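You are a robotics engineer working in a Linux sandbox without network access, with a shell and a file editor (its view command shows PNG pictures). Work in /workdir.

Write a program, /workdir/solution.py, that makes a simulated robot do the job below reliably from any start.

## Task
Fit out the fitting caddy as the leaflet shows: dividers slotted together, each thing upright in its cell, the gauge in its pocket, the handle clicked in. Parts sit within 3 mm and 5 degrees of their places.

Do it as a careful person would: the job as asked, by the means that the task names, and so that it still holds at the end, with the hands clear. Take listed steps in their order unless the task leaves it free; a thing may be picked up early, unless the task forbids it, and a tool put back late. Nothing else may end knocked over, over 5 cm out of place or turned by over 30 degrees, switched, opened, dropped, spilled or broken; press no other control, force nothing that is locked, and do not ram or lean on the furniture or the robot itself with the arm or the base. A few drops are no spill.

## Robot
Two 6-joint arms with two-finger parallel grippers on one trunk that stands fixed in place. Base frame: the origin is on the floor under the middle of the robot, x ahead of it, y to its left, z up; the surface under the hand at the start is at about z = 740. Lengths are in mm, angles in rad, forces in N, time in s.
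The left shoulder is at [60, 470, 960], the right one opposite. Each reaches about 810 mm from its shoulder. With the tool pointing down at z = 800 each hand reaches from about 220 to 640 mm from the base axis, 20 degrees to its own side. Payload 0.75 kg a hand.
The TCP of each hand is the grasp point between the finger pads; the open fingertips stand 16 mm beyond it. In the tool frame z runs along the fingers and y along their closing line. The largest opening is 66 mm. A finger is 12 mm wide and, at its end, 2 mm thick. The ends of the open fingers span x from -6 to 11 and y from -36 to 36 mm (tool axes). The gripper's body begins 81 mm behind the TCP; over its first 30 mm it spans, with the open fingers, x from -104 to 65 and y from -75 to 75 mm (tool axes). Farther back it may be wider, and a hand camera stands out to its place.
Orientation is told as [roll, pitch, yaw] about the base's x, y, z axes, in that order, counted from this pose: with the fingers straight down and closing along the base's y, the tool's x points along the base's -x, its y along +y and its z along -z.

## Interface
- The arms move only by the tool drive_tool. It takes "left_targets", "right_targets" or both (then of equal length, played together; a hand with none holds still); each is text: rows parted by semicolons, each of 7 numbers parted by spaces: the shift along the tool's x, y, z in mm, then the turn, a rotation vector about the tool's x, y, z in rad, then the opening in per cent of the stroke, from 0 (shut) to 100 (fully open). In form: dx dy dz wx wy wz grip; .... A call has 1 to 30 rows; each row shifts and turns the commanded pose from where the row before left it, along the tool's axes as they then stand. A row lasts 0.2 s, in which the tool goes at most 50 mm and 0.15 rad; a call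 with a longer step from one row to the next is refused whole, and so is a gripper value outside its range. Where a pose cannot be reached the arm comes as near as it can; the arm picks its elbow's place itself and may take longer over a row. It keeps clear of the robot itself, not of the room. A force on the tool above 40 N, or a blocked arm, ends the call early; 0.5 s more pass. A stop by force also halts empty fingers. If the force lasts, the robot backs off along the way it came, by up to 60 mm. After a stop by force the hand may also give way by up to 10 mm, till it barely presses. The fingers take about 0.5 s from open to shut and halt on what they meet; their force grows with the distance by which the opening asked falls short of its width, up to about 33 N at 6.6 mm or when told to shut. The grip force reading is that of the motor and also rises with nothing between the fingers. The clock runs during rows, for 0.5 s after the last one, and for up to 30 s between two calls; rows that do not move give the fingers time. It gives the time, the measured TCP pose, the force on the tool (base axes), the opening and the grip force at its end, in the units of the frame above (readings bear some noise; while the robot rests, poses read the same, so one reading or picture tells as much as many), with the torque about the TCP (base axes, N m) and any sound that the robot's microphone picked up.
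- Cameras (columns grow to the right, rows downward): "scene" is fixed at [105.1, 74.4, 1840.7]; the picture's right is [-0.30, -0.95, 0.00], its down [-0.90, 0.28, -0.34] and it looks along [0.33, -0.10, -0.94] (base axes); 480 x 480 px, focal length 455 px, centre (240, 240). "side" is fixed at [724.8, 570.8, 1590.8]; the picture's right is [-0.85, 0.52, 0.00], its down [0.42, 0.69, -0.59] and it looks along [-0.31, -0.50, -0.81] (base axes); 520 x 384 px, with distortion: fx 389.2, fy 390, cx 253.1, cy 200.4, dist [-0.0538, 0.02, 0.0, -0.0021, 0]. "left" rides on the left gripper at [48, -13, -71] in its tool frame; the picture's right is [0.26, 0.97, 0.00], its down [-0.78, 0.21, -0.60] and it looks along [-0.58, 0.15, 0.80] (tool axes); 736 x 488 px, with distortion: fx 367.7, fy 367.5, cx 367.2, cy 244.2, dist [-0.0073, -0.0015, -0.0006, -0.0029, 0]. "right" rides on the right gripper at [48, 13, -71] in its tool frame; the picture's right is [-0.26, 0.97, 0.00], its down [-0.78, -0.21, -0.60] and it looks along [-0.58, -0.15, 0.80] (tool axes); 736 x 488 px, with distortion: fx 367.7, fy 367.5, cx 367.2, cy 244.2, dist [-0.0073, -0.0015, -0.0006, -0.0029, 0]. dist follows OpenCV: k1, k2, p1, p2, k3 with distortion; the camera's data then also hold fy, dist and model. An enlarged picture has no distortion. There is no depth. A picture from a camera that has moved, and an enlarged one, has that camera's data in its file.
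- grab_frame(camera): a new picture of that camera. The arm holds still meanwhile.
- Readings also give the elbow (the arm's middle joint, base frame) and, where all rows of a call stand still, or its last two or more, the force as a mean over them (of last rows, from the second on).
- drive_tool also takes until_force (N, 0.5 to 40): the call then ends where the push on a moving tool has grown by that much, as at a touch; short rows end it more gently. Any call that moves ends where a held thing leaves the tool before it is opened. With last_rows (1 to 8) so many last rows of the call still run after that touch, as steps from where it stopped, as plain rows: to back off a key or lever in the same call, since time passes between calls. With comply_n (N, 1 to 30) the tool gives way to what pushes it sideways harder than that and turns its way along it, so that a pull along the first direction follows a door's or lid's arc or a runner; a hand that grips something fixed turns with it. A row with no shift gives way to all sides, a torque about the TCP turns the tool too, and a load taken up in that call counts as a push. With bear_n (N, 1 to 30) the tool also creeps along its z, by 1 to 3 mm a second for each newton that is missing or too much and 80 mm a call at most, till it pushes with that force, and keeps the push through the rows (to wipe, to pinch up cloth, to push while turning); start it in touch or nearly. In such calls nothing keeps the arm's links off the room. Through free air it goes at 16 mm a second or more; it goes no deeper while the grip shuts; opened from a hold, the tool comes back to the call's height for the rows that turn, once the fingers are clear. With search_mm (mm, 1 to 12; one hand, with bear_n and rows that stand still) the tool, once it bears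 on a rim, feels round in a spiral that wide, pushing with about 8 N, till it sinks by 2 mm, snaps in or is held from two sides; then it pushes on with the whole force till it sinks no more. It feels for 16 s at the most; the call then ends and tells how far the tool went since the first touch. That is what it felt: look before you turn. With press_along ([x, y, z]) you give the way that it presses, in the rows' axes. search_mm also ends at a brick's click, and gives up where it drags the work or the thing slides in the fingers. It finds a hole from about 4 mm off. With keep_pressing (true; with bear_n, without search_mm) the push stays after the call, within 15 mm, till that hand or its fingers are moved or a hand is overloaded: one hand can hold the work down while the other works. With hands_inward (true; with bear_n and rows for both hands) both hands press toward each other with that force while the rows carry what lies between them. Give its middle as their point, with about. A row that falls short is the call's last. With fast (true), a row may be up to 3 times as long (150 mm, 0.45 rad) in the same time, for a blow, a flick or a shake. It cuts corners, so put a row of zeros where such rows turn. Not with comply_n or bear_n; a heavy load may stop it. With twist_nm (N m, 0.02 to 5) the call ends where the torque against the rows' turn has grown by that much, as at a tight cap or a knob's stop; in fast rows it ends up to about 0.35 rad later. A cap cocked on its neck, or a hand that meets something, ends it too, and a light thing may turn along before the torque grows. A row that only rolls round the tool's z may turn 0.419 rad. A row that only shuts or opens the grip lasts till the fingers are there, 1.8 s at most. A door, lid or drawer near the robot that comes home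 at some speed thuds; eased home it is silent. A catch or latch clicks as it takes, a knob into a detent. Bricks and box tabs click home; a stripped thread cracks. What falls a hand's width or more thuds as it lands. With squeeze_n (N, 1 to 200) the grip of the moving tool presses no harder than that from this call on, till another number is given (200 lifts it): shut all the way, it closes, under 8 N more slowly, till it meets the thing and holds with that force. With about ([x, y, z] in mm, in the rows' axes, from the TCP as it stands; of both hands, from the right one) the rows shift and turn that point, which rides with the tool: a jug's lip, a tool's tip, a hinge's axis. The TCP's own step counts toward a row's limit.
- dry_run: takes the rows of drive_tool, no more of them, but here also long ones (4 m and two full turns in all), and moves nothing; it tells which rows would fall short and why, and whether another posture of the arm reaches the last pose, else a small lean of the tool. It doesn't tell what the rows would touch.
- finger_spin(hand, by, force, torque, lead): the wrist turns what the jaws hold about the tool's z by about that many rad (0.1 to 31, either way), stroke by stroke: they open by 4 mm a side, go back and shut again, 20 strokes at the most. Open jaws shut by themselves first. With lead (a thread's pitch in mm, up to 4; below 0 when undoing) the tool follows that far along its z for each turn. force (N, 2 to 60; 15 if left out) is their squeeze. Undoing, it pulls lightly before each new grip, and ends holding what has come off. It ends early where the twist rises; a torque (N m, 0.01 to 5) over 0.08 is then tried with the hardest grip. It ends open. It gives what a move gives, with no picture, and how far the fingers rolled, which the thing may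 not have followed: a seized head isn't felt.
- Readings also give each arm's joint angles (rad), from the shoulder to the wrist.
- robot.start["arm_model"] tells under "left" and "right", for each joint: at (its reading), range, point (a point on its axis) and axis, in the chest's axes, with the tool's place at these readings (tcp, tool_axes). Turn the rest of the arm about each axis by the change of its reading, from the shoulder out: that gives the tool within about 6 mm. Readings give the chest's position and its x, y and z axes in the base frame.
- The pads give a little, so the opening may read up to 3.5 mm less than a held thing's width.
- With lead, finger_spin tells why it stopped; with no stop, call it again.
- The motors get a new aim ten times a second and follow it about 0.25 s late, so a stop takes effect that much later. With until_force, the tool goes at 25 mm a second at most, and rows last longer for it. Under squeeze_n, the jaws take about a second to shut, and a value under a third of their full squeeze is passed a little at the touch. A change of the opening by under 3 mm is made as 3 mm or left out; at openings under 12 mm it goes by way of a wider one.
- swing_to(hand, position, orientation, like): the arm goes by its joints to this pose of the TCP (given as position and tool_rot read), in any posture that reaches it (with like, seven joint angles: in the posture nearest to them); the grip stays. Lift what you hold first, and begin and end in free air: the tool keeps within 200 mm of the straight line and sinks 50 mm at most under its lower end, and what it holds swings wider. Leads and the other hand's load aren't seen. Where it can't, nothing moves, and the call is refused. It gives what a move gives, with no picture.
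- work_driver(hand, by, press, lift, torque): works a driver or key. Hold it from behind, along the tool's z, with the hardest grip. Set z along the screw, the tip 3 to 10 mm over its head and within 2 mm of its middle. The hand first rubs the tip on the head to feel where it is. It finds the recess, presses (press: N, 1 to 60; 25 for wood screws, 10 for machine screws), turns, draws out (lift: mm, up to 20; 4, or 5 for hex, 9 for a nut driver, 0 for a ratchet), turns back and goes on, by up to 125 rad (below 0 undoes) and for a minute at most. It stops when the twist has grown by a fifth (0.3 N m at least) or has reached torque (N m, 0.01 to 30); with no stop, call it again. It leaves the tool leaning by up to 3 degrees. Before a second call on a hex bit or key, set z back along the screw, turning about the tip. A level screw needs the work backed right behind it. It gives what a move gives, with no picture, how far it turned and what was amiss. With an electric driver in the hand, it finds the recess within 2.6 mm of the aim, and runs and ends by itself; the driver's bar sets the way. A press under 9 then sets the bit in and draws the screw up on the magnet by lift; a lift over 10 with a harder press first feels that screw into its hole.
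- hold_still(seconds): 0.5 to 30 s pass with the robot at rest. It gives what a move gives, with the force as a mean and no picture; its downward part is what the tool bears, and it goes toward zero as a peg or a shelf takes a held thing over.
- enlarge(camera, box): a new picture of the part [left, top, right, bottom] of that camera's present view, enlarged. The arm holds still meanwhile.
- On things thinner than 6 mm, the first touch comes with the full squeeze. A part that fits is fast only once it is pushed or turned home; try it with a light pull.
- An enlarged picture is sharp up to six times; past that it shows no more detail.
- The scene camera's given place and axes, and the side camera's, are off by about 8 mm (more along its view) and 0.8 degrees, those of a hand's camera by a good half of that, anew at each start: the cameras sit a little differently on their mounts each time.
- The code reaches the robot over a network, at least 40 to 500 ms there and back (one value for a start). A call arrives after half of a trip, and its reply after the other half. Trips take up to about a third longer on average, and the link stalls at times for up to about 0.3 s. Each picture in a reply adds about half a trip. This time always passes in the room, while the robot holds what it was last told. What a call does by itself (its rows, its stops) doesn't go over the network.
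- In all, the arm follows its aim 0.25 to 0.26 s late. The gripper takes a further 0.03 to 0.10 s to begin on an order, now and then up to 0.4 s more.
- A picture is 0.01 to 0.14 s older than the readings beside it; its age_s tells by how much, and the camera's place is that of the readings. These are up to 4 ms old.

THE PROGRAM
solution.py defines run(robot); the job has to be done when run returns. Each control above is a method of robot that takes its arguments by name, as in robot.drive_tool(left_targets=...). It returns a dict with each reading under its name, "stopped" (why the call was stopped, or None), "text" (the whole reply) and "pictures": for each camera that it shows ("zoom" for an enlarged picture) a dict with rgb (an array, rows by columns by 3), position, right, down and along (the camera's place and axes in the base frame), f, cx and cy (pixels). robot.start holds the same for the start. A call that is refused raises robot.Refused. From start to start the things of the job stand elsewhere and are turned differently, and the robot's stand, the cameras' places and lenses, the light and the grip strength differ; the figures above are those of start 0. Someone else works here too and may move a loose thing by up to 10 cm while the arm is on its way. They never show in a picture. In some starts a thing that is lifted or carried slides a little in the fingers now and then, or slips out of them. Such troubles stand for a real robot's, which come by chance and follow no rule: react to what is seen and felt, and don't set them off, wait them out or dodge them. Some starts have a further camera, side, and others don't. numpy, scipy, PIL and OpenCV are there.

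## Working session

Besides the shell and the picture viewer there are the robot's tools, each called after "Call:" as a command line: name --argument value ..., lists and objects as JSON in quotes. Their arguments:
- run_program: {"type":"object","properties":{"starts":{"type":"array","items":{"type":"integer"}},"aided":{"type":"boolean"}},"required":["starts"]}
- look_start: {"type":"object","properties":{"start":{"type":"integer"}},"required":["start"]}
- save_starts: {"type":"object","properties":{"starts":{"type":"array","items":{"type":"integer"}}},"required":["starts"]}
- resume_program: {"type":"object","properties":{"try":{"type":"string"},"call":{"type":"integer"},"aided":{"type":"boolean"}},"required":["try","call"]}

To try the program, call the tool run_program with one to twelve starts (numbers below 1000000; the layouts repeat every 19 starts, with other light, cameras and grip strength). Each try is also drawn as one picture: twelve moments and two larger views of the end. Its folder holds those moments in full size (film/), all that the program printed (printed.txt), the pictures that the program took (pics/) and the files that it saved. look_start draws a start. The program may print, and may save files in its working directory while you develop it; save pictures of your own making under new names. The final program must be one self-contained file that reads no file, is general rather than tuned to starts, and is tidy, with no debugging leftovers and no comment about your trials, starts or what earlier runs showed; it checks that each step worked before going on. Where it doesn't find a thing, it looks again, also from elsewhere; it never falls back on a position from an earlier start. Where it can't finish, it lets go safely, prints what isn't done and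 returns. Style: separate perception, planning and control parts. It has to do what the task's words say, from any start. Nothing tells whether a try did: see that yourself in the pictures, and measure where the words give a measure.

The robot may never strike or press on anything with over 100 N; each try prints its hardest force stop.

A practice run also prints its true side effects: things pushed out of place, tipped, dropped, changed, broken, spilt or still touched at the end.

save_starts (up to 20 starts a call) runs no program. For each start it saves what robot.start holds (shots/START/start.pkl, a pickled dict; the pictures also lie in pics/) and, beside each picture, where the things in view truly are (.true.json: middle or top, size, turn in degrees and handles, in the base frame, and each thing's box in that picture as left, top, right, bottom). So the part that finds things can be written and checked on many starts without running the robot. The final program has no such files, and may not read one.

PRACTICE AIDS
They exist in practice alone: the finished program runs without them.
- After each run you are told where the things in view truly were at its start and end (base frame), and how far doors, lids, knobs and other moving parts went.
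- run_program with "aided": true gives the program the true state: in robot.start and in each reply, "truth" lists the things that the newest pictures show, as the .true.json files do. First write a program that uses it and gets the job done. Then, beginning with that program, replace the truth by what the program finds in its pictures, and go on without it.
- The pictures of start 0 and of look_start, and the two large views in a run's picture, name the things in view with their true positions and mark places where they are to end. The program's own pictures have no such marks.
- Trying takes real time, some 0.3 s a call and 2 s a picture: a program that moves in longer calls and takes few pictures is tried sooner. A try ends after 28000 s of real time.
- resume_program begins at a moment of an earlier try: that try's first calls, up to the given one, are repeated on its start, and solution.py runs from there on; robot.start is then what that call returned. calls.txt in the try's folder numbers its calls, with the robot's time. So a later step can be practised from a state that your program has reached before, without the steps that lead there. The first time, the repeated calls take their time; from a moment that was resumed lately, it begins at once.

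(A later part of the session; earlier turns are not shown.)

```bash
cd /workdir; ls; wc -l lib/*.py
```

```text
build.py
dbg
lib
pics
runs
shots
solution.py
start0
tmp
   206 lib/arm.py
    90 lib/base.py
    99 lib/dbg.py
    50 lib/dev.py
   181 lib/eyes.py
   126 lib/find.py
   291 lib/fit.py
   137 lib/geom.py
   427 lib/job.py
   132 lib/kin.py
   160 lib/parts.py
   288 lib/plan.py
    42 lib/rec.py
   154 lib/solids.py
  2383 total
```

```bash
cd /workdir; cat lib/geom.py lib/solids.py lib/parts.py
```

```text
import collections
import contextlib
import functools
import itertools

import cv2
import numpy as np
from scipy.spatial import ConvexHull
from scipy.spatial.transform import Rotation

# ======================================================================================
# Geometry. Lengths are in mm, angles in rad, poses are 4 x 4 matrices.
# ======================================================================================

DEG = np.pi / 180
X, Y, Z = np.eye(3)
DOWN = np.diag([-1.0, 1.0, -1.0])       # the tool's axes at roll = pitch = yaw = 0
TABLE = 740.0
norm = np.linalg.norm


def unit(v):
    v = np.asarray(v, float)
    return v / np.maximum(norm(v, axis=-1, keepdims=True), 1e-12)


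def turn(rotvec):
    return cv2.Rodrigues(np.array(rotvec, float).reshape(3, 1))[0]


def rotvec(R):
    return Rotation.from_matrix(R).as_rotvec()


def pose(R=np.eye(3), p=(0, 0, 0)):
    T = np.eye(4)
    T[:3, :3], T[:3, 3] = R, p
    return T


def shift(x, y, z):
    return pose(p=(x, y, z))


def upright(x, y, z, yaw=0.0):
    return pose(turn(Z * yaw), (x, y, z))


def inv(T):
    return pose(T[:3, :3].T, -T[:3, :3].T @ T[:3, 3])


def apply(T, points):
    return np.asarray(points, float) @ T[:3, :3].T + T[:3, 3]


def nudged(T, twist):
    """T shifted by twist[:3] and turned about its own origin by twist[3:], in base axes."""
    return pose(turn(twist[3:]) @ T[:3, :3], T[:3, 3] + twist[:3])


def twist_between(A, B):
    """The twist for which nudged(A, twist) is B."""
    return np.r_[B[:3, 3] - A[:3, 3], rotvec(B[:3, :3] @ A[:3, :3].T)]


def between(A, B, step):
    """Poses on the straight way from A (left out) to B; a turn counts at an arm of 200 mm."""
    twist = twist_between(A, B)
    count = int(max(norm(twist[:3]), 200 * norm(twist[3:])) / step) + 1
    return [nudged(A, twist * (k + 1) / count) for k in range(count)]


def along_edges(points, spacing):
    """Points on all lines between these points."""
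    return np.vstack([np.linspace(a, b, int(norm(b - a) / spacing) + 2) for a, b in itertools.combinations(points, 2)])


def nearest_rotation(M):
    U, _, V = np.linalg.svd(M)
    return U @ V


def yaw_of(T):
    return np.arctan2(T[1, 0], T[0, 0])


def tilt_of(T):
    return np.arccos(np.clip(T[2, 2], -1, 1))


def wrap(angle, period=2 * np.pi):
    return (angle + period / 2) % period - period / 2


def cross_matrix(v):
    return np.cross(np.eye(3), v)


def spread(mm, deg, axes=np.eye(3), lever=(0, 0, 0)):
    """Twists (columns) that span one standard deviation of a pose: shifts along `axes` and
    turns about them, through a point that lies `lever` from the pose's origin."""
    S = np.zeros((6, 6))
    S[:3, :3] = axes * mm
    S[3:, 3:] = axes * np.multiply(deg, DEG)
    S[:3, 3:] = cross_matrix(lever) @ S[3:, 3:]
    return S


class Frame:
    """A pose T that may ride on another frame."""

    def __init__(self, T=np.eye(4), parent=None):
        self.parent = parent
        self.T = T

    @property
    def T(self):
        return self.parent.T @ self.local if self.parent else self.local

    @T.setter
    def T(self, T):
        self.set_local(inv(self.parent.T) @ T if self.parent else T)

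    def set_local(self, T):
        self.local = pose(nearest_rotation(T[:3, :3]), T[:3, 3])

    @property
    def p(self):
        return self.T[:3, 3]

    def ride(self, parent):
        T, self.parent = self.T, parent
        self.T = T

    def chain(self):
        return [self] + (self.parent.chain() if self.parent else [])
from geom import *

# ======================================================================================
# Solids: what parts are made of, for casting rays and for drawing their edges.
# ======================================================================================


class Block:
    """The convex hull of some points."""

    def __init__(self, points, material, drawn=True):
        self.points, self.material = np.array(points, float), material
        self.planes = np.unique(ConvexHull(self.points).equations.round(7), axis=0)
        on = (abs(self.points @ self.planes[:, :3].T + self.planes[:, 3]) < 1e-4).astype(int)
        self.edges = self.points[np.argwhere(np.triu(on @ on.T >= 2, 1) & drawn)]
        self.centre = (self.points.min(0) + self.points.max(0)) / 2
        self.radius = norm(self.points - self.centre, axis=1).max()

    def hit(self, eye, rays):
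        slope = rays @ self.planes[:, :3].T
        slope[abs(slope) < 1e-12] = 1e-12
        t = -(self.planes[:, :3] @ eye + self.planes[:, 3]) / slope
        entry = np.where(slope < 0, t, -np.inf)
        near, far = entry.max(1), np.where(slope > 0, t, np.inf).min(1)
        depth = np.where((0 < near) & (near < far), near, np.inf)
        return depth, self.planes[entry.argmax(1), :3]

    def segments(self, eye):
        return self.edges

    def distance(self, points):
        return (points @ self.planes[:, :3].T + self.planes[:, 3]).max(1)


class Round:
    """A cylinder or the frustum of a cone, from point a to point b."""

    def __init__(self, a, b, radius_a, radius_b, material, rims=(0, 1), drawn=True):
        self.a, self.b = np.array(a, float), np.array(b, float)
        self.radii, self.material = (radius_a, radius_b), material
        self.length, self.axis = norm(self.b - self.a), unit(self.b - self.a)
        self.taper = (radius_b - radius_a) / self.length
        self.centre, self.radius = (self.a + self.b) / 2, np.hypot(self.length / 2, max(self.radii))
        self.rims, self.drawn = rims if drawn else (), drawn

    def hit(self, eye, rays):
        eye = eye - self.a
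        h0, dh = eye @ self.axis, rays @ self.axis
        dh[abs(dh) < 1e-12] = 1e-12
        p0, dp = eye - h0 * self.axis, rays - dh[:, None] * self.axis
        r0, dr = self.radii[0] + self.taper * h0, self.taper * dh
        a, b, c = (dp * dp).sum(1) - dr * dr + 1e-12, dp @ p0 - r0 * dr, p0 @ p0 - r0 * r0
        square = b * b - a * c
        t = (-b - np.sqrt(np.maximum(square, 0))) / a
        depth = np.where((square > 0) & (t > 0) & (abs(h0 + t * dh - self.length / 2) < self.length / 2), t, np.inf)
        normal = unit(unit(p0 + t[:, None] * dp) - self.taper * self.axis)
        if not 0 <= h0 <= self.length:
            end = int(h0 > 0)
            t = (end * self.length - h0) / dh
            on_cap = (t > 0) & (norm(p0 + t[:, None] * dp, axis=1) < self.radii[end])
            depth[on_cap], normal[on_cap] = t[on_cap], self.axis * (2 * end - 1)
        return depth, normal

    def segments(self, eye):
        """Short tangents of the rims, and the two lines of the outline as seen from the eye."""
        height = (eye - self.a) @ self.axis
        aside = eye - self.a - height * self.axis
        u = unit(aside)
        v = np.cross(self.axis, u)
        found = [np.zeros((0, 2, 3))]
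        for end in self.rims:
            r = self.radii[end]
            count = int(np.clip(2.5 * r, 12, 44))
            angle = (np.arange(count)[:, None] + 0.5) * 2 * np.pi / count
            middle = (self.a, self.b)[end] + r * (np.cos(angle) * u + np.sin(angle) * v)
            half = r * np.pi / count * (np.cos(angle) * v - np.sin(angle) * u)
            found.append(np.stack([middle - half, middle + half], 1))
        cosine = (self.radii[0] + self.taper * height) / max(norm(aside), 1e-9)
        if self.drawn and abs(cosine) < 1:
            for sine in (np.sqrt(1 - cosine ** 2), -np.sqrt(1 - cosine ** 2)):
                out = cosine * u + sine * v
                found.append([[self.a + self.radii[0] * out, self.b + self.radii[1] * out]])
        return np.concatenate(found)

    def distance(self, points):
        height = (points - self.a) @ self.axis
        radial = norm(points - self.a - height[:, None] * self.axis, axis=1)
        radial -= self.radii[0] + self.taper * np.clip(height, 0, self.length)
        axial = abs(height - self.length / 2) - self.length / 2
        return np.where((radial > 0) & (axial > 0), np.hypot(radial, axial), np.maximum(radial, axial))


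def box(xs, ys, zs, material, drawn=True):
    return Block(list(itertools.product(xs, ys, zs)), material, drawn)


def prism(outline, axis, span, material):
    """A convex outline drawn out along the axis with the given index."""
    return Block([np.insert(np.array(p, float), axis, s) for p in outline for s in span], material)


def lathe(profile, material, x=0.0, y=0.0):
    """An upright solid of revolution from a list of (radius, height)."""
    return [Round((x, y, h0), (x, y, h1), r0, r1, material, rims=(0, 1) if i == 0 else (1,))
            for i, ((r0, h0), (r1, h1)) in enumerate(zip(profile, profile[1:]))]


def disc(radius, height, material, x=0.0, y=0.0):
    """A round mark on a level face."""
    return Round((x, y, height - 0.05), (x, y, height), radius, radius, material, rims=(1,))


class Body(Frame):
    """A list of solids at a pose."""

    def __init__(self, name, solids, T=np.eye(4), parent=None):
        super().__init__(T, parent)
        self.name = name
        self.set_solids(solids)

    def set_solids(self, solids):
        self.solids = solids
        self.centres = np.array([s.centre for s in solids])
        self.radii = np.array([s.radius for s in solids])
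        self.centre = (self.centres.min(0) + self.centres.max(0)) / 2
        self.radius = (norm(self.centres - self.centre, axis=1) + self.radii).max()

    def distance(self, points):
        """Signed distances of points (base frame) from the body; a lower bound beyond corners."""
        local = apply(inv(self.T), points)
        return np.min([s.distance(local) for s in self.solids], axis=0)


def cast(bodies, eye, rays):
    """For unit rays from the eye: depth, normal, material and body index of the first hit."""
    count = len(rays)
    depth, normal = np.full(count, np.inf), np.tile(Z, (count, 1))
    material, owner = np.full(count, 'table', object), np.full(count, -1)
    for index, body in enumerate(bodies):
        R, origin = body.T[:3, :3], apply(inv(body.T), eye)
        local, to_centre = rays @ R, body.centre - origin
        near = np.flatnonzero(to_centre @ to_centre - np.maximum(local @ to_centre, 0) ** 2 < body.radius ** 2)
        if not len(near):
            continue
        offsets = body.centres - origin
        passing = (offsets ** 2).sum(1) - (local[near] @ offsets.T) ** 2 < body.radii ** 2
        for k in np.flatnonzero(passing.any(0)):
            rows = near[passing[:, k]]
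            t, n = body.solids[k].hit(origin, local[rows])
            closer = t < depth[rows]
            rows = rows[closer]
            depth[rows], normal[rows] = t[closer], n[closer] @ R.T
            material[rows], owner[rows] = body.solids[k].material, index
    return depth, normal, material, owner
from solids import *

# ======================================================================================
# The kit: colours and shapes of its parts, and where the leaflet puts them.
# Each part's frame lies in the middle of its foot, with x along its length.
# ======================================================================================

COLOURS = dict(table=(140, 150, 165), robot=(45, 45, 48), finger=(48, 48, 52), walnut=(100, 76, 63),
               felt=(62, 95, 80), brass=(150, 120, 42), hole=(55, 36, 12), maple=(201, 184, 148),
               oak=(158, 122, 82), gauge=(76, 125, 198), beige=(197, 178, 147), black=(55, 54, 55),
               blue=(60, 80, 158), grey=(146, 153, 174), white=(210, 216, 212), red=(174, 60, 66),
               purple=(102, 72, 155), orange=(214, 124, 50), green=(72, 122, 88), pink=(223, 148, 186),
               yellow=(230, 201, 70), teal=(58, 143, 163), brown=(114, 90, 74), print=(150, 160, 155))

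FLOOR, RIM = 6.0, 35.4                  # heights of the caddy's floor and walls
POCKET, SEAT = 22.0, 11.7               # heights of the floors of the pocket and of the sockets
LONG_SLOTS, SHORT_SLOTS = (-26, 26), (-52, 0, 52)
SOCKET = 124.0                          # half the span of the handle's legs
BAR = 99.0                              # from the ends of the legs to the bar's axis


def comb(half_length, ys, low, high, cuts):
    """Corners of the teeth that remain of a strip along x between notches with chamfered mouths."""
    neck = high - np.copysign(2.7, high - low)
    teeth = []
    for a, b in zip((None, *cuts), (*cuts, None)):
        outline = []
        for cut, side in ((a, 1), (b, -1)):
            if cut is None:
                outline += [(-side * half_length, low), (-side * half_length, high)]
            else:
                outline += [(cut + side * 2.55, low), (cut + side * 2.55, neck), (cut + side * 3.6, high)]
        teeth.append(np.array([(x, y, z) for x, z in outline for y in ys]))
    return teeth


def divider_solids(half_length, cuts, back, notch, mouth):
    return [box((-half_length, half_length), (-2, 2), (back, notch), 'maple')] + [
        Block(tooth, 'maple') for tooth in comb(half_length, (-2, 2), notch, mouth, cuts)]


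def caddy_solids():
    solids = [box((-106, 106), (-80, 80), (0, FLOOR), 'felt', drawn=False)]
    cheek = [(2, POCKET), (2, 32.3), (3, 34.9), (5.1, 34.9), (5.1, POCKET)]
    for s in (-1, 1):
        solids += [box((-114, 114), (s * 80, s * 88), (0, RIM), 'walnut'),
                   box((s * 106, s * 114), (-80, 80), (0, RIM), 'walnut'),
                   box((s * 76.7, s * 79.2), (-95.1, -91.1), (POCKET, 35), 'brass'),
                   prism([(s * y - 93.1, z) for y, z in cheek], 0, (-79.2, 79.2), 'brass'),
                   *lathe([(9.95, 0), (9.95, 35.7)], 'brass', s * SOCKET), disc(4.3, 35.72, 'hole', s * SOCKET)]
        solids += [Block(t, 'walnut') for t in comb(106, (s * 76, s * 80), FLOOR, RIM, SHORT_SLOTS)]
        solids += [Block(t[:, [1, 0, 2]], 'walnut') for t in comb(76, (s * 102.1, s * 106), FLOOR, RIM, LONG_SLOTS)]
    return solids + [box((-79.2, 79.2), (-98.2, -88), (0, POCKET), 'brass')]


def handle_solids():
    solids = [Round((-40, 0, BAR), (40, 0, BAR), 10.2, 10.2, 'walnut', rims=())]
    bend = [(SOCKET - 17.5 + 17.5 * np.cos(a), BAR - 17.5 + 17.5 * np.sin(a)) for a in np.linspace(0, np.pi / 2, 4)]
    path = [(SOCKET, 0), *bend, (49.7, BAR)]
    for s in (-1, 1):
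        solids += [Round((s * a[0], 0, a[1]), (s * b[0], 0, b[1]), 3.67, 3.67, 'brass', rims=() if a[1] else (0,))
                   for a, b in zip(path, path[1:])]
        solids.append(Round((s * 40, 0, BAR), (s * 49.7, 0, BAR), 10.2, 7.7, 'walnut', rims=(1,)))
    return solids


def reel_solids(colour):
    return (lathe([(17, 0), (17, 4.2)], 'beige') + lathe([(15.5, 4.2), (15.5, 50.8)], colour)
            + lathe([(17, 50.8), (17, 55)], 'beige')
            + [disc(14.8, 55.02, colour), disc(4.6, 55.04, 'beige'), disc(3.2, 55.06, 'hole')])


def printing(radius, height):
    """The patch of a lid that bears lettering, and so has no one colour."""
    return Round((0, 0, height), (0, 0, height + 0.1), radius, radius, 'print', drawn=False)


def pot_solids(colour, lid_radius, height):
    return (lathe([(18, 0), (18, height - 9)], colour) + lathe([(lid_radius, height - 9), (lid_radius, height)], colour)
            + [disc(16.2, height + 0.02, 'white'), disc(15, height + 0.04, colour), printing(8, height)])


@functools.lru_cache(maxsize=None)
def hand_solids(gap, side):
    """In the tool's frame: the fingers' blades, their carriages, then the rail, the motor and
    the two camera mounts. `side` is 1 for the left hand and -1 for the right."""
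    blade = [(-1.1, 0, 15.9), (8.8, 0, 15.9), (-1.1, 1.4, 15.9), (8.8, 1.4, 15.9),
             (-22, 5.5, -45), (20.4, 6.7, -45), (-14, 27.6, -45), (21.2, 27.6, -45)]
    carriage = [(-22, 5.5, -45), (25, 6, -45), (-14, 28, -45), (25, 28, -45), (30, 7, -54), (30, 34, -54),
                (-34, 7, -81), (34, 7, -81), (-30, 42, -81), (34, 42, -81)]
    solids = [Block([(x, s * (y + gap / 2), z) for x, y, z in corners], material, drawn=False)
              for corners, material in ((blade, 'finger'), (carriage, 'robot')) for s in (-1, 1)]
    for solid in solids[:2]:
        solid.edges = solid.points[[[0, 1], [0, 4], [1, 5], [3, 7]]]
    housing = [((-20, 28), (-75, 75), (-103, -81)), ((-34, 38), (-36, 36), (-225, -100)),
               ((-104, -25), (-32, 32), (-138, -103)), ((30, 65), (-13 * side - 12, -13 * side + 12), (-100, -79))]
    return solids + [box(*spans, 'robot', drawn=False) for spans in housing]


class Part(Body):
    """A body with its size, the turn after which it looks the same (0: round), and its place
    in the caddy's frame."""

    def __init__(self, name, solids, size, period, place=None):
        super().__init__(name, solids)
        self.length, self.width, self.height = size
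        self.period, self.place = period, place
        self.grip_height, self.grip_places, self.grip_rolls = self.height - 8, (0,), (0,)
        self.play, self.squeeze = (18, 6), 14       # how much wider the fingers come and go; their force
        self.rests = [np.eye(4)]                    # the ways it may rest on the table


class Kit:
    """All parts; `steps` lists the loose ones in the leaflet's order."""

    def __init__(self):
        self.caddy = Part('caddy', caddy_solids(), (268, 196, RIM), 2 * np.pi)
        self.rack = Part('rack', [box((-45, 45), (-130, 130), (0, 13.6), 'oak')], (211, 260, 34), 2 * np.pi)
        bosses = [solid for s in (-1, 1) for solid in lathe([(8.9, 5), (8.9, 22)], 'oak', s * SOCKET)]
        self.stand = Part('stand', [box((-135, 135), (-25, 25), (0, 5), 'oak'), *bosses], (270, 50, 5), np.pi)
        longs = [Part(f'long divider {i + 1}', divider_solids(105.5, SHORT_SLOTS, 0, 13.7, 28), (211, 4, 28), np.pi,
                      shift(0, y, FLOOR)) for i, y in enumerate(LONG_SLOTS)]
        shorts = [Part(f'short divider {i + 1}', divider_solids(79.5, LONG_SLOTS, 28, 14.3, 0), (159, 4, 28), np.pi,
                       upright(x, 0, FLOOR, np.pi / 2)) for i, x in enumerate(SHORT_SLOTS)]
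        self.gauge = Part('gauge', [box((-75, 75), (-1.5, 1.5), (0, 32), 'gauge')], (150, 3, 32), np.pi, shift(0, -93.1, POCKET))
        self.handle = Part('handle', handle_solids(), (255, 20, BAR + 10), np.pi, shift(0, 0, SEAT))
        reels = [(f'{colour} reel', reel_solids(colour), 34, 55) for colour in 'black blue grey white red purple'.split()]
        others = [
            ('needle case', lathe([(16.1, 0), (16.1, 34)], 'orange')
             + lathe([(17.3, 34), (17.3, 49.8), (12.8, 54.5), (4, 57)], 'orange'), 35, 57),
            ('button pot', pot_solids('green', 19, 48), 38, 48),
            ('pincushion', lathe([(19.2, 0), (19.2, 22.1)], 'walnut')
             + lathe([(19.2, 22.1), (17.8, 33), (14.2, 41), (5, 46.3)], 'pink'), 38.4, 45),
            ('yellow pot', lathe([(19.1, 0), (19.1, 39), (16.3, 44)], 'yellow'), 38, 44),
            ('chalk box', [box((-18.9, 18.9), (-18.9, 18.9), (0, 47.5), 'teal'), printing(13, 47.5)], 37.8, 47.5),
            ('pin pot', pot_solids('brown', 18.6, 44), 37.2, 44)]
        cells = [shift(x, y, FLOOR) for y in (52, 0, -52) for x in (-78, -26, 26, 78)]
        self.things = [Part(name, solids, (width, width, height), np.pi / 2 * (name == 'chalk box'), cell)
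                       for (name, solids, width, height), cell in zip(reels + others, cells)]
        self.dividers = longs + shorts
        for part in longs:
            part.grip_places = (-15, -36, 15)
        for part in shorts:
            part.grip_places = (0, -48)
        for part in self.dividers + [self.gauge]:
            part.play, part.squeeze, part.tip, part.setback = (32, 12), 200, part.length / 2, 1.5
            part.groping = (0, 1.5)
        self.gauge.grip_places, self.gauge.setback, self.gauge.groping = (0, -25), 4.0, (0, 2.5)
        self.handle.grip_height, self.handle.play, self.handle.tip, self.handle.setback = BAR, (26, 20), SOCKET, 0.0
        self.handle.squeeze, self.handle.groping = 200, (2.2, 2.2)
        self.handle.grip_rolls = np.array([0, 15, -15, 30, -30, 42, -42, 54, -54]) * DEG
        self.things[6].grip_height, self.things[8].grip_height = 45, 34      # below their domes
        for thing in self.things:
            thing.rests.append(pose(turn(Y * np.pi / 2), (-thing.height / 2, 0, thing.width / 2)))
        self.plates = [self.gauge, shorts[0], longs[0], shorts[1], shorts[2], longs[1]]
        for slot, plate in enumerate(self.plates):
            plate.parent, plate.local = self.rack, shift(0, 42 * slot - 105, 6)
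        self.handle.parent, self.handle.local = self.stand, shift(0, 0, 5)
        self.steps = self.dividers + self.things + [self.gauge, self.handle]
        self.parts = [self.caddy, self.rack, self.stand] + self.steps
```

```bash
cd /workdir; cat lib/fit.py lib/find.py
```

```text
from parts import *

# ======================================================================================
# Perception 1: cameras, and fitting the parts' edges to pictures.
# ======================================================================================


def features(rgb):
    """Log brightness and two log colour ratios: their steps don't depend on exposure or cast."""
    logs = np.log(np.asarray(rgb, np.float32) + 14)
    return logs @ np.array([[0.3, 1, 0], [0.5, -1, 1], [0.2, 0, -1]], np.float32)


TABLE_LOOK = features(COLOURS['table'])


def looks(materials, normals, glare=0.0):
    """The features expected of these faces: the light comes from above, and may glare."""
    up = np.maximum(normals[:, 2:], 0)
    rgb = np.reshape([COLOURS[m] for m in materials], (-1, 3))
    return features(rgb + glare * up * (240 - rgb)) + 0.35 * (up - 1) * X


def camera_pose(picture):
    axes = np.array([picture['right'], picture['down'], picture['along']], float).T
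    return pose(nearest_rotation(axes), picture['position'])


class View(Frame):
    """A picture with its lens; it rides on the camera's frame (axes: right, down, along)."""

    def __init__(self, picture, camera=None):
        super().__init__(camera.T if camera else camera_pose(picture), camera)
        self.rgb = np.ascontiguousarray(picture['rgb'], np.uint8)
        self.size = np.array(self.rgb.shape[1::-1])
        self.focal = np.array([picture['f'], picture.get('fy', picture['f'])])
        self.middle = np.array([picture['cx'], picture['cy']]) - 0.5
        self.dist = np.array(picture.get('dist', np.zeros(5)), float)
        self.image = features(cv2.GaussianBlur(self.rgb.astype(np.float32), (0, 0), 0.7))
        self.hidden = np.zeros(self.rgb.shape[:2], np.uint8)    # where the robot is in the way
        self.added = None

    def project(self, points):
        local = apply(inv(self.T), points)
        x, y = (np.clip(local[..., i] / np.maximum(local[..., 2], 1e-3), -2.5, 2.5) for i in (0, 1))
        k1, k2, p1, p2, k3 = self.dist
        r = x * x + y * y
        gain = 1 + r * (k1 + r * (k2 + r * k3))
        bent = np.stack([x * gain + 2 * p1 * x * y + p2 * (r + 2 * x * x),
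                         y * gain + 2 * p2 * x * y + p1 * (r + 2 * y * y)], -1)
        return bent * self.focal + self.middle

    def rays(self, pixels):
        flat = (np.reshape(pixels, (-1, 1, 2)) - self.middle) / self.focal
        if self.dist.any():
            flat = cv2.undistortPoints(flat, np.eye(3), self.dist)
        return unit(np.c_[flat[:, 0], np.ones(len(flat))]) @ self.T[:3, :3].T

    def at_height(self, pixels, height):
        rays = self.rays(pixels)
        return self.p + rays * (height - self.p[2]) / np.minimum(rays[:, 2:], -1e-3)

    def shows(self, pixels, margin=3):
        inside = ((pixels > margin) & (pixels < self.size - 1 - margin)).all(-1)
        x, y = (np.clip(pixels[..., i], 0, self.size[i] - 1).astype(int) for i in (0, 1))
        return inside & (self.hidden[y, x] == 0)

    def faces(self, body):
        """Whether any of the body may lie within the picture."""
        x, y, z = apply(inv(self.T) @ body.T, body.centre)
        low, high = -self.middle / self.focal, (self.size - self.middle) / self.focal
        beyond = np.r_[(low * z - [x, y]) / np.hypot(1, low), ([x, y] - high * z) / np.hypot(1, high)]
        return beyond.max() < body.radius

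    def tint(self):
        """What light and exposure add to the features, judged by the table top."""
        if self.added is None:
            pixels = np.stack(np.meshgrid(*(np.arange(4, n - 4, 9) for n in self.size)), -1).reshape(-1, 2)
            x, y, _ = self.at_height(pixels, TABLE).T
            excess = self.image[pixels[:, 1], pixels[:, 0]] - TABLE_LOOK
            likely = self.shows(pixels) & (norm(excess[:, 1:], axis=1) < 0.22) & (excess[:, 0] > -0.9)
            weight = likely * np.where((abs(x - 450) < 200) & (abs(y) < 600), 1, 0.05) + 1e-6
            self.added = np.quantile(excess, 0.5, axis=0, weights=weight, method='inverted_cdf')
        return self.added

    def hide(self, bodies, margin):
        """Mask what these bodies cover, and `margin` pixels around it."""
        cell = 6
        cols, rows = (np.arange(cell / 2, n + cell / 2, cell) for n in self.size)
        rays = self.rays(np.stack(np.meshgrid(cols, rows), -1))
        covered = np.isfinite(cast(bodies, self.p, rays)[0]).reshape(len(rows), -1).astype(np.uint8)
        covered = covered.repeat(cell, 0).repeat(cell, 1)[:self.size[1], :self.size[0]]
        self.hidden |= cv2.dilate(covered, np.ones((2 * int(margin) + 1,) * 2, np.uint8))


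class Edges:
    """Points on the edges of a body that a view should show, with the colour step expected
    across each; `bodies` are all that may hide it or lie behind it. Offsets are counted in
    grains: pixels, but no finer than the models are true."""

    GRAIN = 0.42

    def __init__(self, view, body, bodies, spacing=7.0):
        def grain_at(places):
            return np.maximum(self.GRAIN * view.focal[0] / norm(places - view.p, axis=1), 1)

        self.view, self.body = view, body
        eye = apply(inv(body.T), view.p)
        ends = apply(body.T, np.concatenate([s.segments(eye) for s in body.solids]))
        along = ends[:, 1] - ends[:, 0]
        lengths = norm(np.diff(view.project(ends), axis=1)[:, 0], axis=1) / grain_at(ends.mean(1))
        counts = np.clip(np.round(lengths / spacing), lengths > 0.7, 120).astype(int)
        line = np.repeat(np.arange(len(ends)), counts)
        part = (np.arange(len(line)) - (np.cumsum(counts) - counts)[line] + 0.5) / counts[line]
        points = ends[line, 0] + along[line] * part[:, None]
        pixels, distance = view.project(points), norm(points - view.p, axis=1)
        keep = np.flatnonzero(view.shows(pixels) & ((points - view.p) @ view.T[:3, 2] > 15))
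        keep = keep[cast(bodies, view.p, unit(points[keep] - view.p))[0] > distance[keep] - 0.3]
        self.count = len(keep)
        if not self.count:
            return
        line, points, pixels = line[keep], points[keep], pixels[keep]
        across = unit(view.project(points + 0.1 * unit(along[line])) - pixels) @ [[0, 1], [-1, 0]] * grain_at(points)[:, None]
        (d0, n0, m0, _), (d1, n1, m1, _) = (cast(bodies, view.p, view.rays(pixels + side * across))
                                            for side in (-1.3, 1.3))
        gap = abs(np.minimum(d0, 1e4) - np.minimum(d1, 1e4))
        plain = m0 == m1
        use = (~plain | ((n0 * n1).sum(1) < 0.6) | (gap > 12)) & (m0 != 'robot') & (m1 != 'robot')
        self.count = use.sum()
        self.line, self.part = line[use], part[keep][use]
        self.local = apply(inv(body.T), points[use])
        self.pixels, self.across = pixels[use], across[use]
        self.normal = self.across / (self.across ** 2).sum(1, keepdims=True)
        self.step = looks(m1[use], n1[use]) - looks(m0[use], n0[use])
        self.weight = np.where(plain[use], 0.4, 1.0) * np.minimum(1, 1.5 * lengths / counts.clip(1) / spacing)[self.line]

    def offsets(self):
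        """How far each point has moved along its normal since it was laid out."""
        return ((self.view.project(apply(self.body.T, self.local)) - self.pixels) * self.normal).sum(1)

    def slopes(self, frame):
        """The offsets per twist of a frame that carries the view or the body."""
        sign = (frame in self.body.chain()) - (frame in self.view.chain())
        points = apply(self.body.T, self.local)
        moved = self.view.project(points + 0.05 * np.eye(3)[:, None]) - self.view.project(points)
        g = (moved * self.normal).sum(2).T / 0.05 * sign
        return np.c_[g, np.cross(points - frame.p, g)]

    def search(self, reach):
        """Find the likeliest few edges in the picture along each normal, within `reach`."""
        places = np.arange(-int(reach) - 3, int(reach) + 4, dtype=float)
        grid = self.pixels[:, None] + places[:, None] * self.across[:, None]
        tangent = (self.across @ [[0, 1], [-1, 0]])[:, None]
        profile = sum(cv2.remap(self.view.image, (grid + k * tangent).astype(np.float32), None, cv2.INTER_LINEAR,
                                borderMode=cv2.BORDER_REPLICATE) for k in (-1.6, 0, 1.6)) / 3
        sharp = norm((profile[:, 2:] - profile[:, :-2]) * [1, 0.6, 0.6], axis=2)
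        before, here, after = sharp[:, 1:-3], sharp[:, 2:-2], sharp[:, 3:-1]
        step = (profile[:, 6:] + profile[:, 5:-1] - profile[:, 1:-5] - profile[:, :-6]) / 2
        expected = self.step[:, None]
        slack = np.c_[0.45 + 0.4 * abs(self.step[:, :1]), 0.12 + 0.4 * norm(self.step[:, 1:], axis=1)[:, None] * [1, 1]]
        likeness = np.exp(-0.5 * (((step - 0.85 * expected) / slack[:, None]) ** 2).sum(2))
        alike = (step * expected * [1, 3, 3]).sum(2) >= -0.02
        merit = here ** 2 / (here ** 2 + 0.05 ** 2) * (0.1 + 0.9 * likeness) * np.where(alike, 1, 0.4)
        merit *= (here >= before) & (here > after) & self.view.shows(grid[:, 3:-3])
        fine = places[3:-3] + 0.5 * (after - before) / np.maximum(2 * here - before - after, 1e-6)
        best = np.argsort(-merit, axis=1)[:, :2 + int(reach) // 8]
        self.found, self.merit = np.take_along_axis(fine, best, 1), np.take_along_axis(merit, best, 1)

    def match(self, offsets, blur):
        """For offsets (..., points): the misfit to the best edge nearby, and how good that is."""
        misfit = self.found - offsets[..., None]
        merit = self.merit * np.exp(-0.5 * (misfit / blur) ** 2)
        best = merit.argmax(-1)[..., None]
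        return np.take_along_axis(misfit, best, -1)[..., 0], np.take_along_axis(merit, best, -1)[..., 0] * self.weight

    def score(self, offsets, blur):
        """Summed merit for each row of offsets, by table."""
        cell = blur / 3
        half = int((abs(self.found[self.merit > 0]).max(initial=1) + 3 * blur) / cell)
        table = self.match(np.arange(-half, half + 1)[:, None] * cell + np.zeros(self.count), blur)[1]
        return table[np.clip(offsets / cell + half + 0.5, 0, 2 * half).astype(int), np.arange(self.count)].sum(1)


class Fit:
    """Moves the `free` views and bodies ({frame: spread}) until the edges of the `targets`
    lie on those in the views."""

    STIFFNESS = 0.35        # what one well matched edge point counts against the prior

    def __init__(self, views, targets, bodies, free):
        self.views, self.targets, self.bodies, self.free = views, targets, bodies, free
        self.prior = {frame: (frame.T, frame.local @ inv(frame.T)) for frame in free}
        bounds = np.cumsum([0] + [S.shape[1] for S in free.values()])
        self.columns = {frame: slice(a, b) for frame, a, b in zip(free, bounds, bounds[1:])}
        self.state = np.zeros(bounds[-1])
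        self.information = np.eye(bounds[-1])
        self.edges = []

    def lay_out(self, frames, targets, spacing):
        """The edges of the targets in each view that one of the frames moves against them."""
        edges = (Edges(view, body, self.bodies, spacing) for view in self.views for body in targets
                 if (set(view.chain()) ^ set(body.chain())) & set(frames) and view.faces(body))
        self.edges = [e for e in edges if e.count > 2]

    def slopes(self, edges):
        J = np.zeros((edges.count, len(self.state)))
        for frame in edges.view.chain() + edges.body.chain():
            if frame in self.free:
                J[:, self.columns[frame]] = edges.slopes(frame) @ self.free[frame]
        return J

    def adopt(self, state):
        self.state = state
        for frame, S in self.free.items():
            T, to_parent = self.prior[frame]
            frame.set_local(to_parent @ nudged(T, S @ state[self.columns[frame]]))

    def undo(self):
        self.adopt(0 * self.state)

    def explore(self, frames=None, targets=None):
        """Search widely for some of the frames, by some of the edges: a population of poses is
        narrowed down on ever sharper edges."""
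        self.lay_out(frames or self.free, targets or self.targets, 11.0)
        if not self.edges:
            return self
        active = np.r_[tuple(self.columns[frame] for frame in frames or self.free)]
        slopes, origin = [self.slopes(e)[:, active] for e in self.edges], -self.state[active]
        for e, J in zip(self.edges, slopes):
            e.search(min(3 * np.percentile(norm(J, axis=1), 90) + 4, 110))
        J = np.vstack(slopes)
        gram, eye = J.T @ J / len(J), np.eye(len(active))
        random = np.random.default_rng(0)
        crowd = np.vstack([0 * origin, 1.3 * random.normal(size=(1500, len(eye)))])
        blur = max(np.sqrt(np.trace(gram)) / 3, 1.5)
        while True:
            crowd = self.climb(self.best(crowd, origin, slopes, blur, 20, gram), origin, slopes, blur)
            if blur <= 1.5:
                break
            jitter = np.linalg.cholesky(np.linalg.inv(2 * eye + 2 * gram / blur ** 2))
            crowd = np.vstack([crowd, crowd.repeat(30, 0) + random.normal(size=(30 * len(crowd), len(eye))) @ jitter.T])
            blur = max(blur / 2, 1.5)
        state = self.state.copy()
        state[active] += self.best(crowd, origin, slopes, blur, 1, gram)[0]
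        self.adopt(state)
        return self

    def best(self, crowd, origin, slopes, blur, count, gram):
        """The highest scoring poses that differ from one another in the picture."""
        score = sum(e.score(crowd @ J.T, blur) for e, J in zip(self.edges, slopes))
        score = self.STIFFNESS * score - 0.5 * ((crowd - origin) ** 2).sum(1)
        crowd, chosen = crowd[np.argsort(-score)], []
        while len(crowd) and len(chosen) < count:
            chosen.append(crowd[0])
            apart = crowd - crowd[0]
            crowd = crowd[((apart @ gram) * apart).sum(1) > (0.7 * blur) ** 2]
        return np.array(chosen)

    def climb(self, crowd, origin, slopes, blur, rounds=4):
        J = np.vstack(slopes)
        for _ in range(rounds):
            misfit, merit = np.concatenate([e.match(crowd @ S.T, blur) for e, S in zip(self.edges, slopes)], 2)
            weighted = J.T * (merit * self.STIFFNESS / blur ** 2)[:, None]
            information = weighted @ J + np.eye(J.shape[1])
            pull = weighted @ misfit[..., None] - (crowd - origin)[..., None]
            crowd = crowd + np.linalg.solve(information, pull)[..., 0]
        if J.shape[1] == len(self.state):
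            self.information = information[0]
        return crowd

    def refine(self, blurs=(2.0, 1.1)):
        for blur in blurs:
            self.lay_out(self.free, self.targets, 7.0)
            if not self.edges:
                break
            for e in self.edges:
                e.search(3 * blur + 2)
            slopes = [self.slopes(e) for e in self.edges]
            self.adopt(self.state + self.climb(0 * self.state[None], -self.state, slopes, blur, 6)[0])
        return self

    def support(self, body=None, view=None):
        """Of the edges that should show: the share that was found, and their weight."""
        chosen = [e for e in self.edges if body in (None, e.body) and view in (None, e.view)]
        total = sum(e.weight.sum() for e in chosen)
        return sum(e.match(e.offsets(), 1.3)[1].sum() for e in chosen) / max(total, 1e-6), total

    def doubt(self, frame):
        """Covariance of the frame's twist."""
        S, columns = self.free[frame], self.columns[frame]
        return S @ np.linalg.inv(self.information)[columns, columns] @ S.T
from fit import *

# ======================================================================================
# Perception 2: finding a part anywhere on the table.
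# ======================================================================================

AREA = np.array([[190.0, -680.0], [900.0, 660.0]])      # where the table may be
FLAT = [0, 1, 5]                                        # the twists of a thing that stays on it


def colour_match(view, bodies, scene):
    """How well the colours on the bodies' visible faces agree with the picture (0 to 1), and
    the share of their faces that is in sight."""
    centres = np.concatenate([apply(b.T, b.centres) for b in bodies])
    reach = np.concatenate([b.radii for b in bodies]) * view.focal[0] / norm(centres - view.p, axis=1)
    pixels = view.project(centres)
    low, high = (pixels - reach[:, None]).min(0), (pixels + reach[:, None]).max(0)
    grid = low + np.random.default_rng(0).random((900 if bodies[0].radius < 60 else 4000, 2)) * (high - low)
    rays = view.rays(grid)
    depth, normal, material, _ = cast(bodies, view.p, rays)
    on = np.flatnonzero(np.isfinite(depth) & (material != 'print'))
    seen = on[view.shows(grid[on], 0) & (cast(scene, view.p, rays[on])[0] > depth[on] - 0.5)]
    if len(seen) < 12:
        return 0.0, 0.0
    found = view.image[grid[seen, 1].astype(int), grid[seen, 0].astype(int)] - view.tint()
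    matches = []
    for glare in (0, 0.15, 0.35):
        expected = looks(material[seen], normal[seen], glare)
        error, vivid = found - expected, norm(expected[:, 1:] - TABLE_LOOK[1:], axis=1)
        misfit = (error[:, 0] / (0.55 - 0.3 * normal[seen, 2].clip(0))) ** 2 + (norm(error[:, 1:], axis=1) / (0.09 + 0.25 * vivid)) ** 2
        matches.append(np.exp(-0.5 * misfit).mean() * (1 - glare / 2))
    return max(matches), len(seen) / len(on)


def top_view(views, height, cell, known=()):
    """The views' features on a level grid (rows along x, columns along y); later views win."""
    coarse = (np.arange(a + 3.5 * cell, b, 8 * cell) for a, b in AREA.T)
    grid = np.stack(np.meshgrid(*coarse, [height], indexing='ij'), -1)[:, :, 0]
    plan = np.zeros((8 * grid.shape[0], 8 * grid.shape[1], 3), np.float32) + TABLE_LOOK
    for view in views:
        pixels = np.where((grid - view.p) @ view.T[:3, 2:3] > 20, view.project(grid), -1e5)
        pixels = cv2.resize(pixels.astype(np.float32), None, fx=8, fy=8)
        seen = cv2.remap(1 - view.hidden, pixels, None, cv2.INTER_NEAREST)[..., None] > 0
        np.copyto(plan, cv2.remap(view.image - view.tint(), pixels, None, cv2.INTER_LINEAR, borderMode=cv2.BORDER_REPLICATE), where=seen)
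    for body in known:
        corners = apply(body.T, np.concatenate([s.segments(1e4 * X)[:, 0] for s in body.solids]))
        outline = views[0].at_height(views[0].project(corners), height)[:, :2]
        hull = cv2.convexHull(((outline - AREA[0]) / cell)[:, ::-1].round().astype(np.int32))
        cv2.fillConvexPoly(plan, hull, TABLE_LOOK.tolist())
    return plan


def candidates(bodies, views, known, rest, count):
    """Poses for bodies[0] (the others ride on it) where the table looks most like it from above.
    `rest` is its pose when it rests at the origin."""
    root, kept = bodies[0], bodies[0].local
    root.T = rest
    half = max(norm(apply(b.T, b.centre)[:2]) + b.radius for b in bodies) + 8
    cell = 1.3 if half < 70 else 4.0
    span = cell * np.arange(-int(half / cell), int(half / cell) + 1)
    eye = 1e5 * Z
    rays = unit(np.stack(np.meshgrid(span, span, [0], indexing='ij'), -1).reshape(-1, 3) - eye)
    depth, normal, material, _ = cast(bodies, eye, rays)
    root.local = kept
    solid = np.isfinite(depth)
    height = np.median(eye[2] + (depth * rays[:, 2])[solid])
    pattern = looks(material, normal).astype(np.float32).reshape(len(span), -1, 3)
    pattern = np.log(cv2.GaussianBlur(np.exp(2 * pattern), (0, 0), 0.8)) / 2
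    plan = top_view(views, TABLE + height, cell, known)
    mask = cv2.dilate(solid.reshape(len(span), -1).astype(np.float32), cv2.getStructuringElement(cv2.MORPH_ELLIPSE, (7, 7)))
    period = root.period if tilt_of(rest) < 0.1 else 2 * np.pi
    yaws = np.arange(0, max(period, 0.01), min(4.5 * cell / half, 0.3))
    scores = 0
    for share, detail in ((0.4, False), (0.6, True)) if half < 70 else ((1.0, False),):
        a, b = ((layer - (cv2.GaussianBlur(layer, (0, 0), 2.2) if detail else TABLE_LOOK)) * np.float32([1, 2, 2])
                for layer in (plan, pattern))
        a = np.pad(a, [[len(span) // 2] * 2] * 2 + [[0, 0]])
        energy, layers = (a * a).sum(2), []
        for yaw in yaws:
            spin = cv2.getRotationMatrix2D((len(span) // 2,) * 2, yaw / DEG, 1)
            turned, within = (cv2.warpAffine(c, spin, mask.shape) for c in (b * mask[..., None], mask))
            layers.append(2 * cv2.matchTemplate(a, turned, cv2.TM_CCORR)
                          / (cv2.matchTemplate(energy, within, cv2.TM_CCORR) + (turned ** 2).sum()))
        scores += share * np.array(layers)
    best, which = np.max(scores, 0), np.argmax(scores, 0)
    found = []
    for _ in range(count):
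        i, j = np.unravel_index(best.argmax(), best.shape)
        found.append((best[i, j], upright(*(AREA[0] + cell * np.array([i, j])), TABLE, yaws[which[i, j]]) @ rest))
        cv2.circle(best, (int(j), int(i)), int(0.6 * half / cell), -1, -1)
    return found


def sharpest(views, point, count=1):
    """The views that show the point largest and well inside their frames."""
    def worth(view):
        pixel, scale = view.project(point), view.focal[0] / norm(point - view.p)
        return scale * view.shows(pixel) * np.clip(np.minimum(pixel, view.size - pixel).min() / (40 * scale), 0, 1) ** 2
    return sorted(views, key=worth, reverse=True)[:count]


def credit(fit, bodies, unseen=0.0, least_sight=0.2):
    """How sure it is (0 to 1) that the fitted bodies are where they now stand; `unseen` if
    too little of them is in sight."""
    support = np.array([fit.support(body) for body in bodies])
    colour, sight = np.array([colour_match(view, bodies, fit.bodies) for view in fit.views]).T
    if support[:, 1].sum() < 8 or sight.max() < least_sight:
        return unseen
    return np.sqrt(np.average(support[:, 0], weights=support[:, 1]) * np.average(colour, weights=sight))


def search(bodies, views, known, rests=(np.eye(4),), count=5):
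    """Put bodies[0] where it fits the views best, and tell the credit of that."""
    root, trials = bodies[0], [(0.0, bodies[0].T)]
    for rest in rests:
        starts = [T for score, T in candidates(bodies, views, known, rest, count) if score > 0.3]
        if root.period > np.pi:
            starts = [T @ upright(0, 0, 0, half_turn) for T in starts[:2] for half_turn in (0, np.pi)]
        for T in starts:
            root.T = T
            chosen = sharpest(views, apply(T, root.centre), 1 + (root.radius > 60))
            freedom = spread(4 + root.radius / 30, 8 if root.radius < 60 else 2.5)[:, FLAT]
            fit = Fit(chosen, bodies, bodies + known, {root: freedom}).explore().refine()
            trials.append((credit(fit, bodies), root.T))
    best, root.T = max(trials, key=lambda trial: trial[0])
    return best
```

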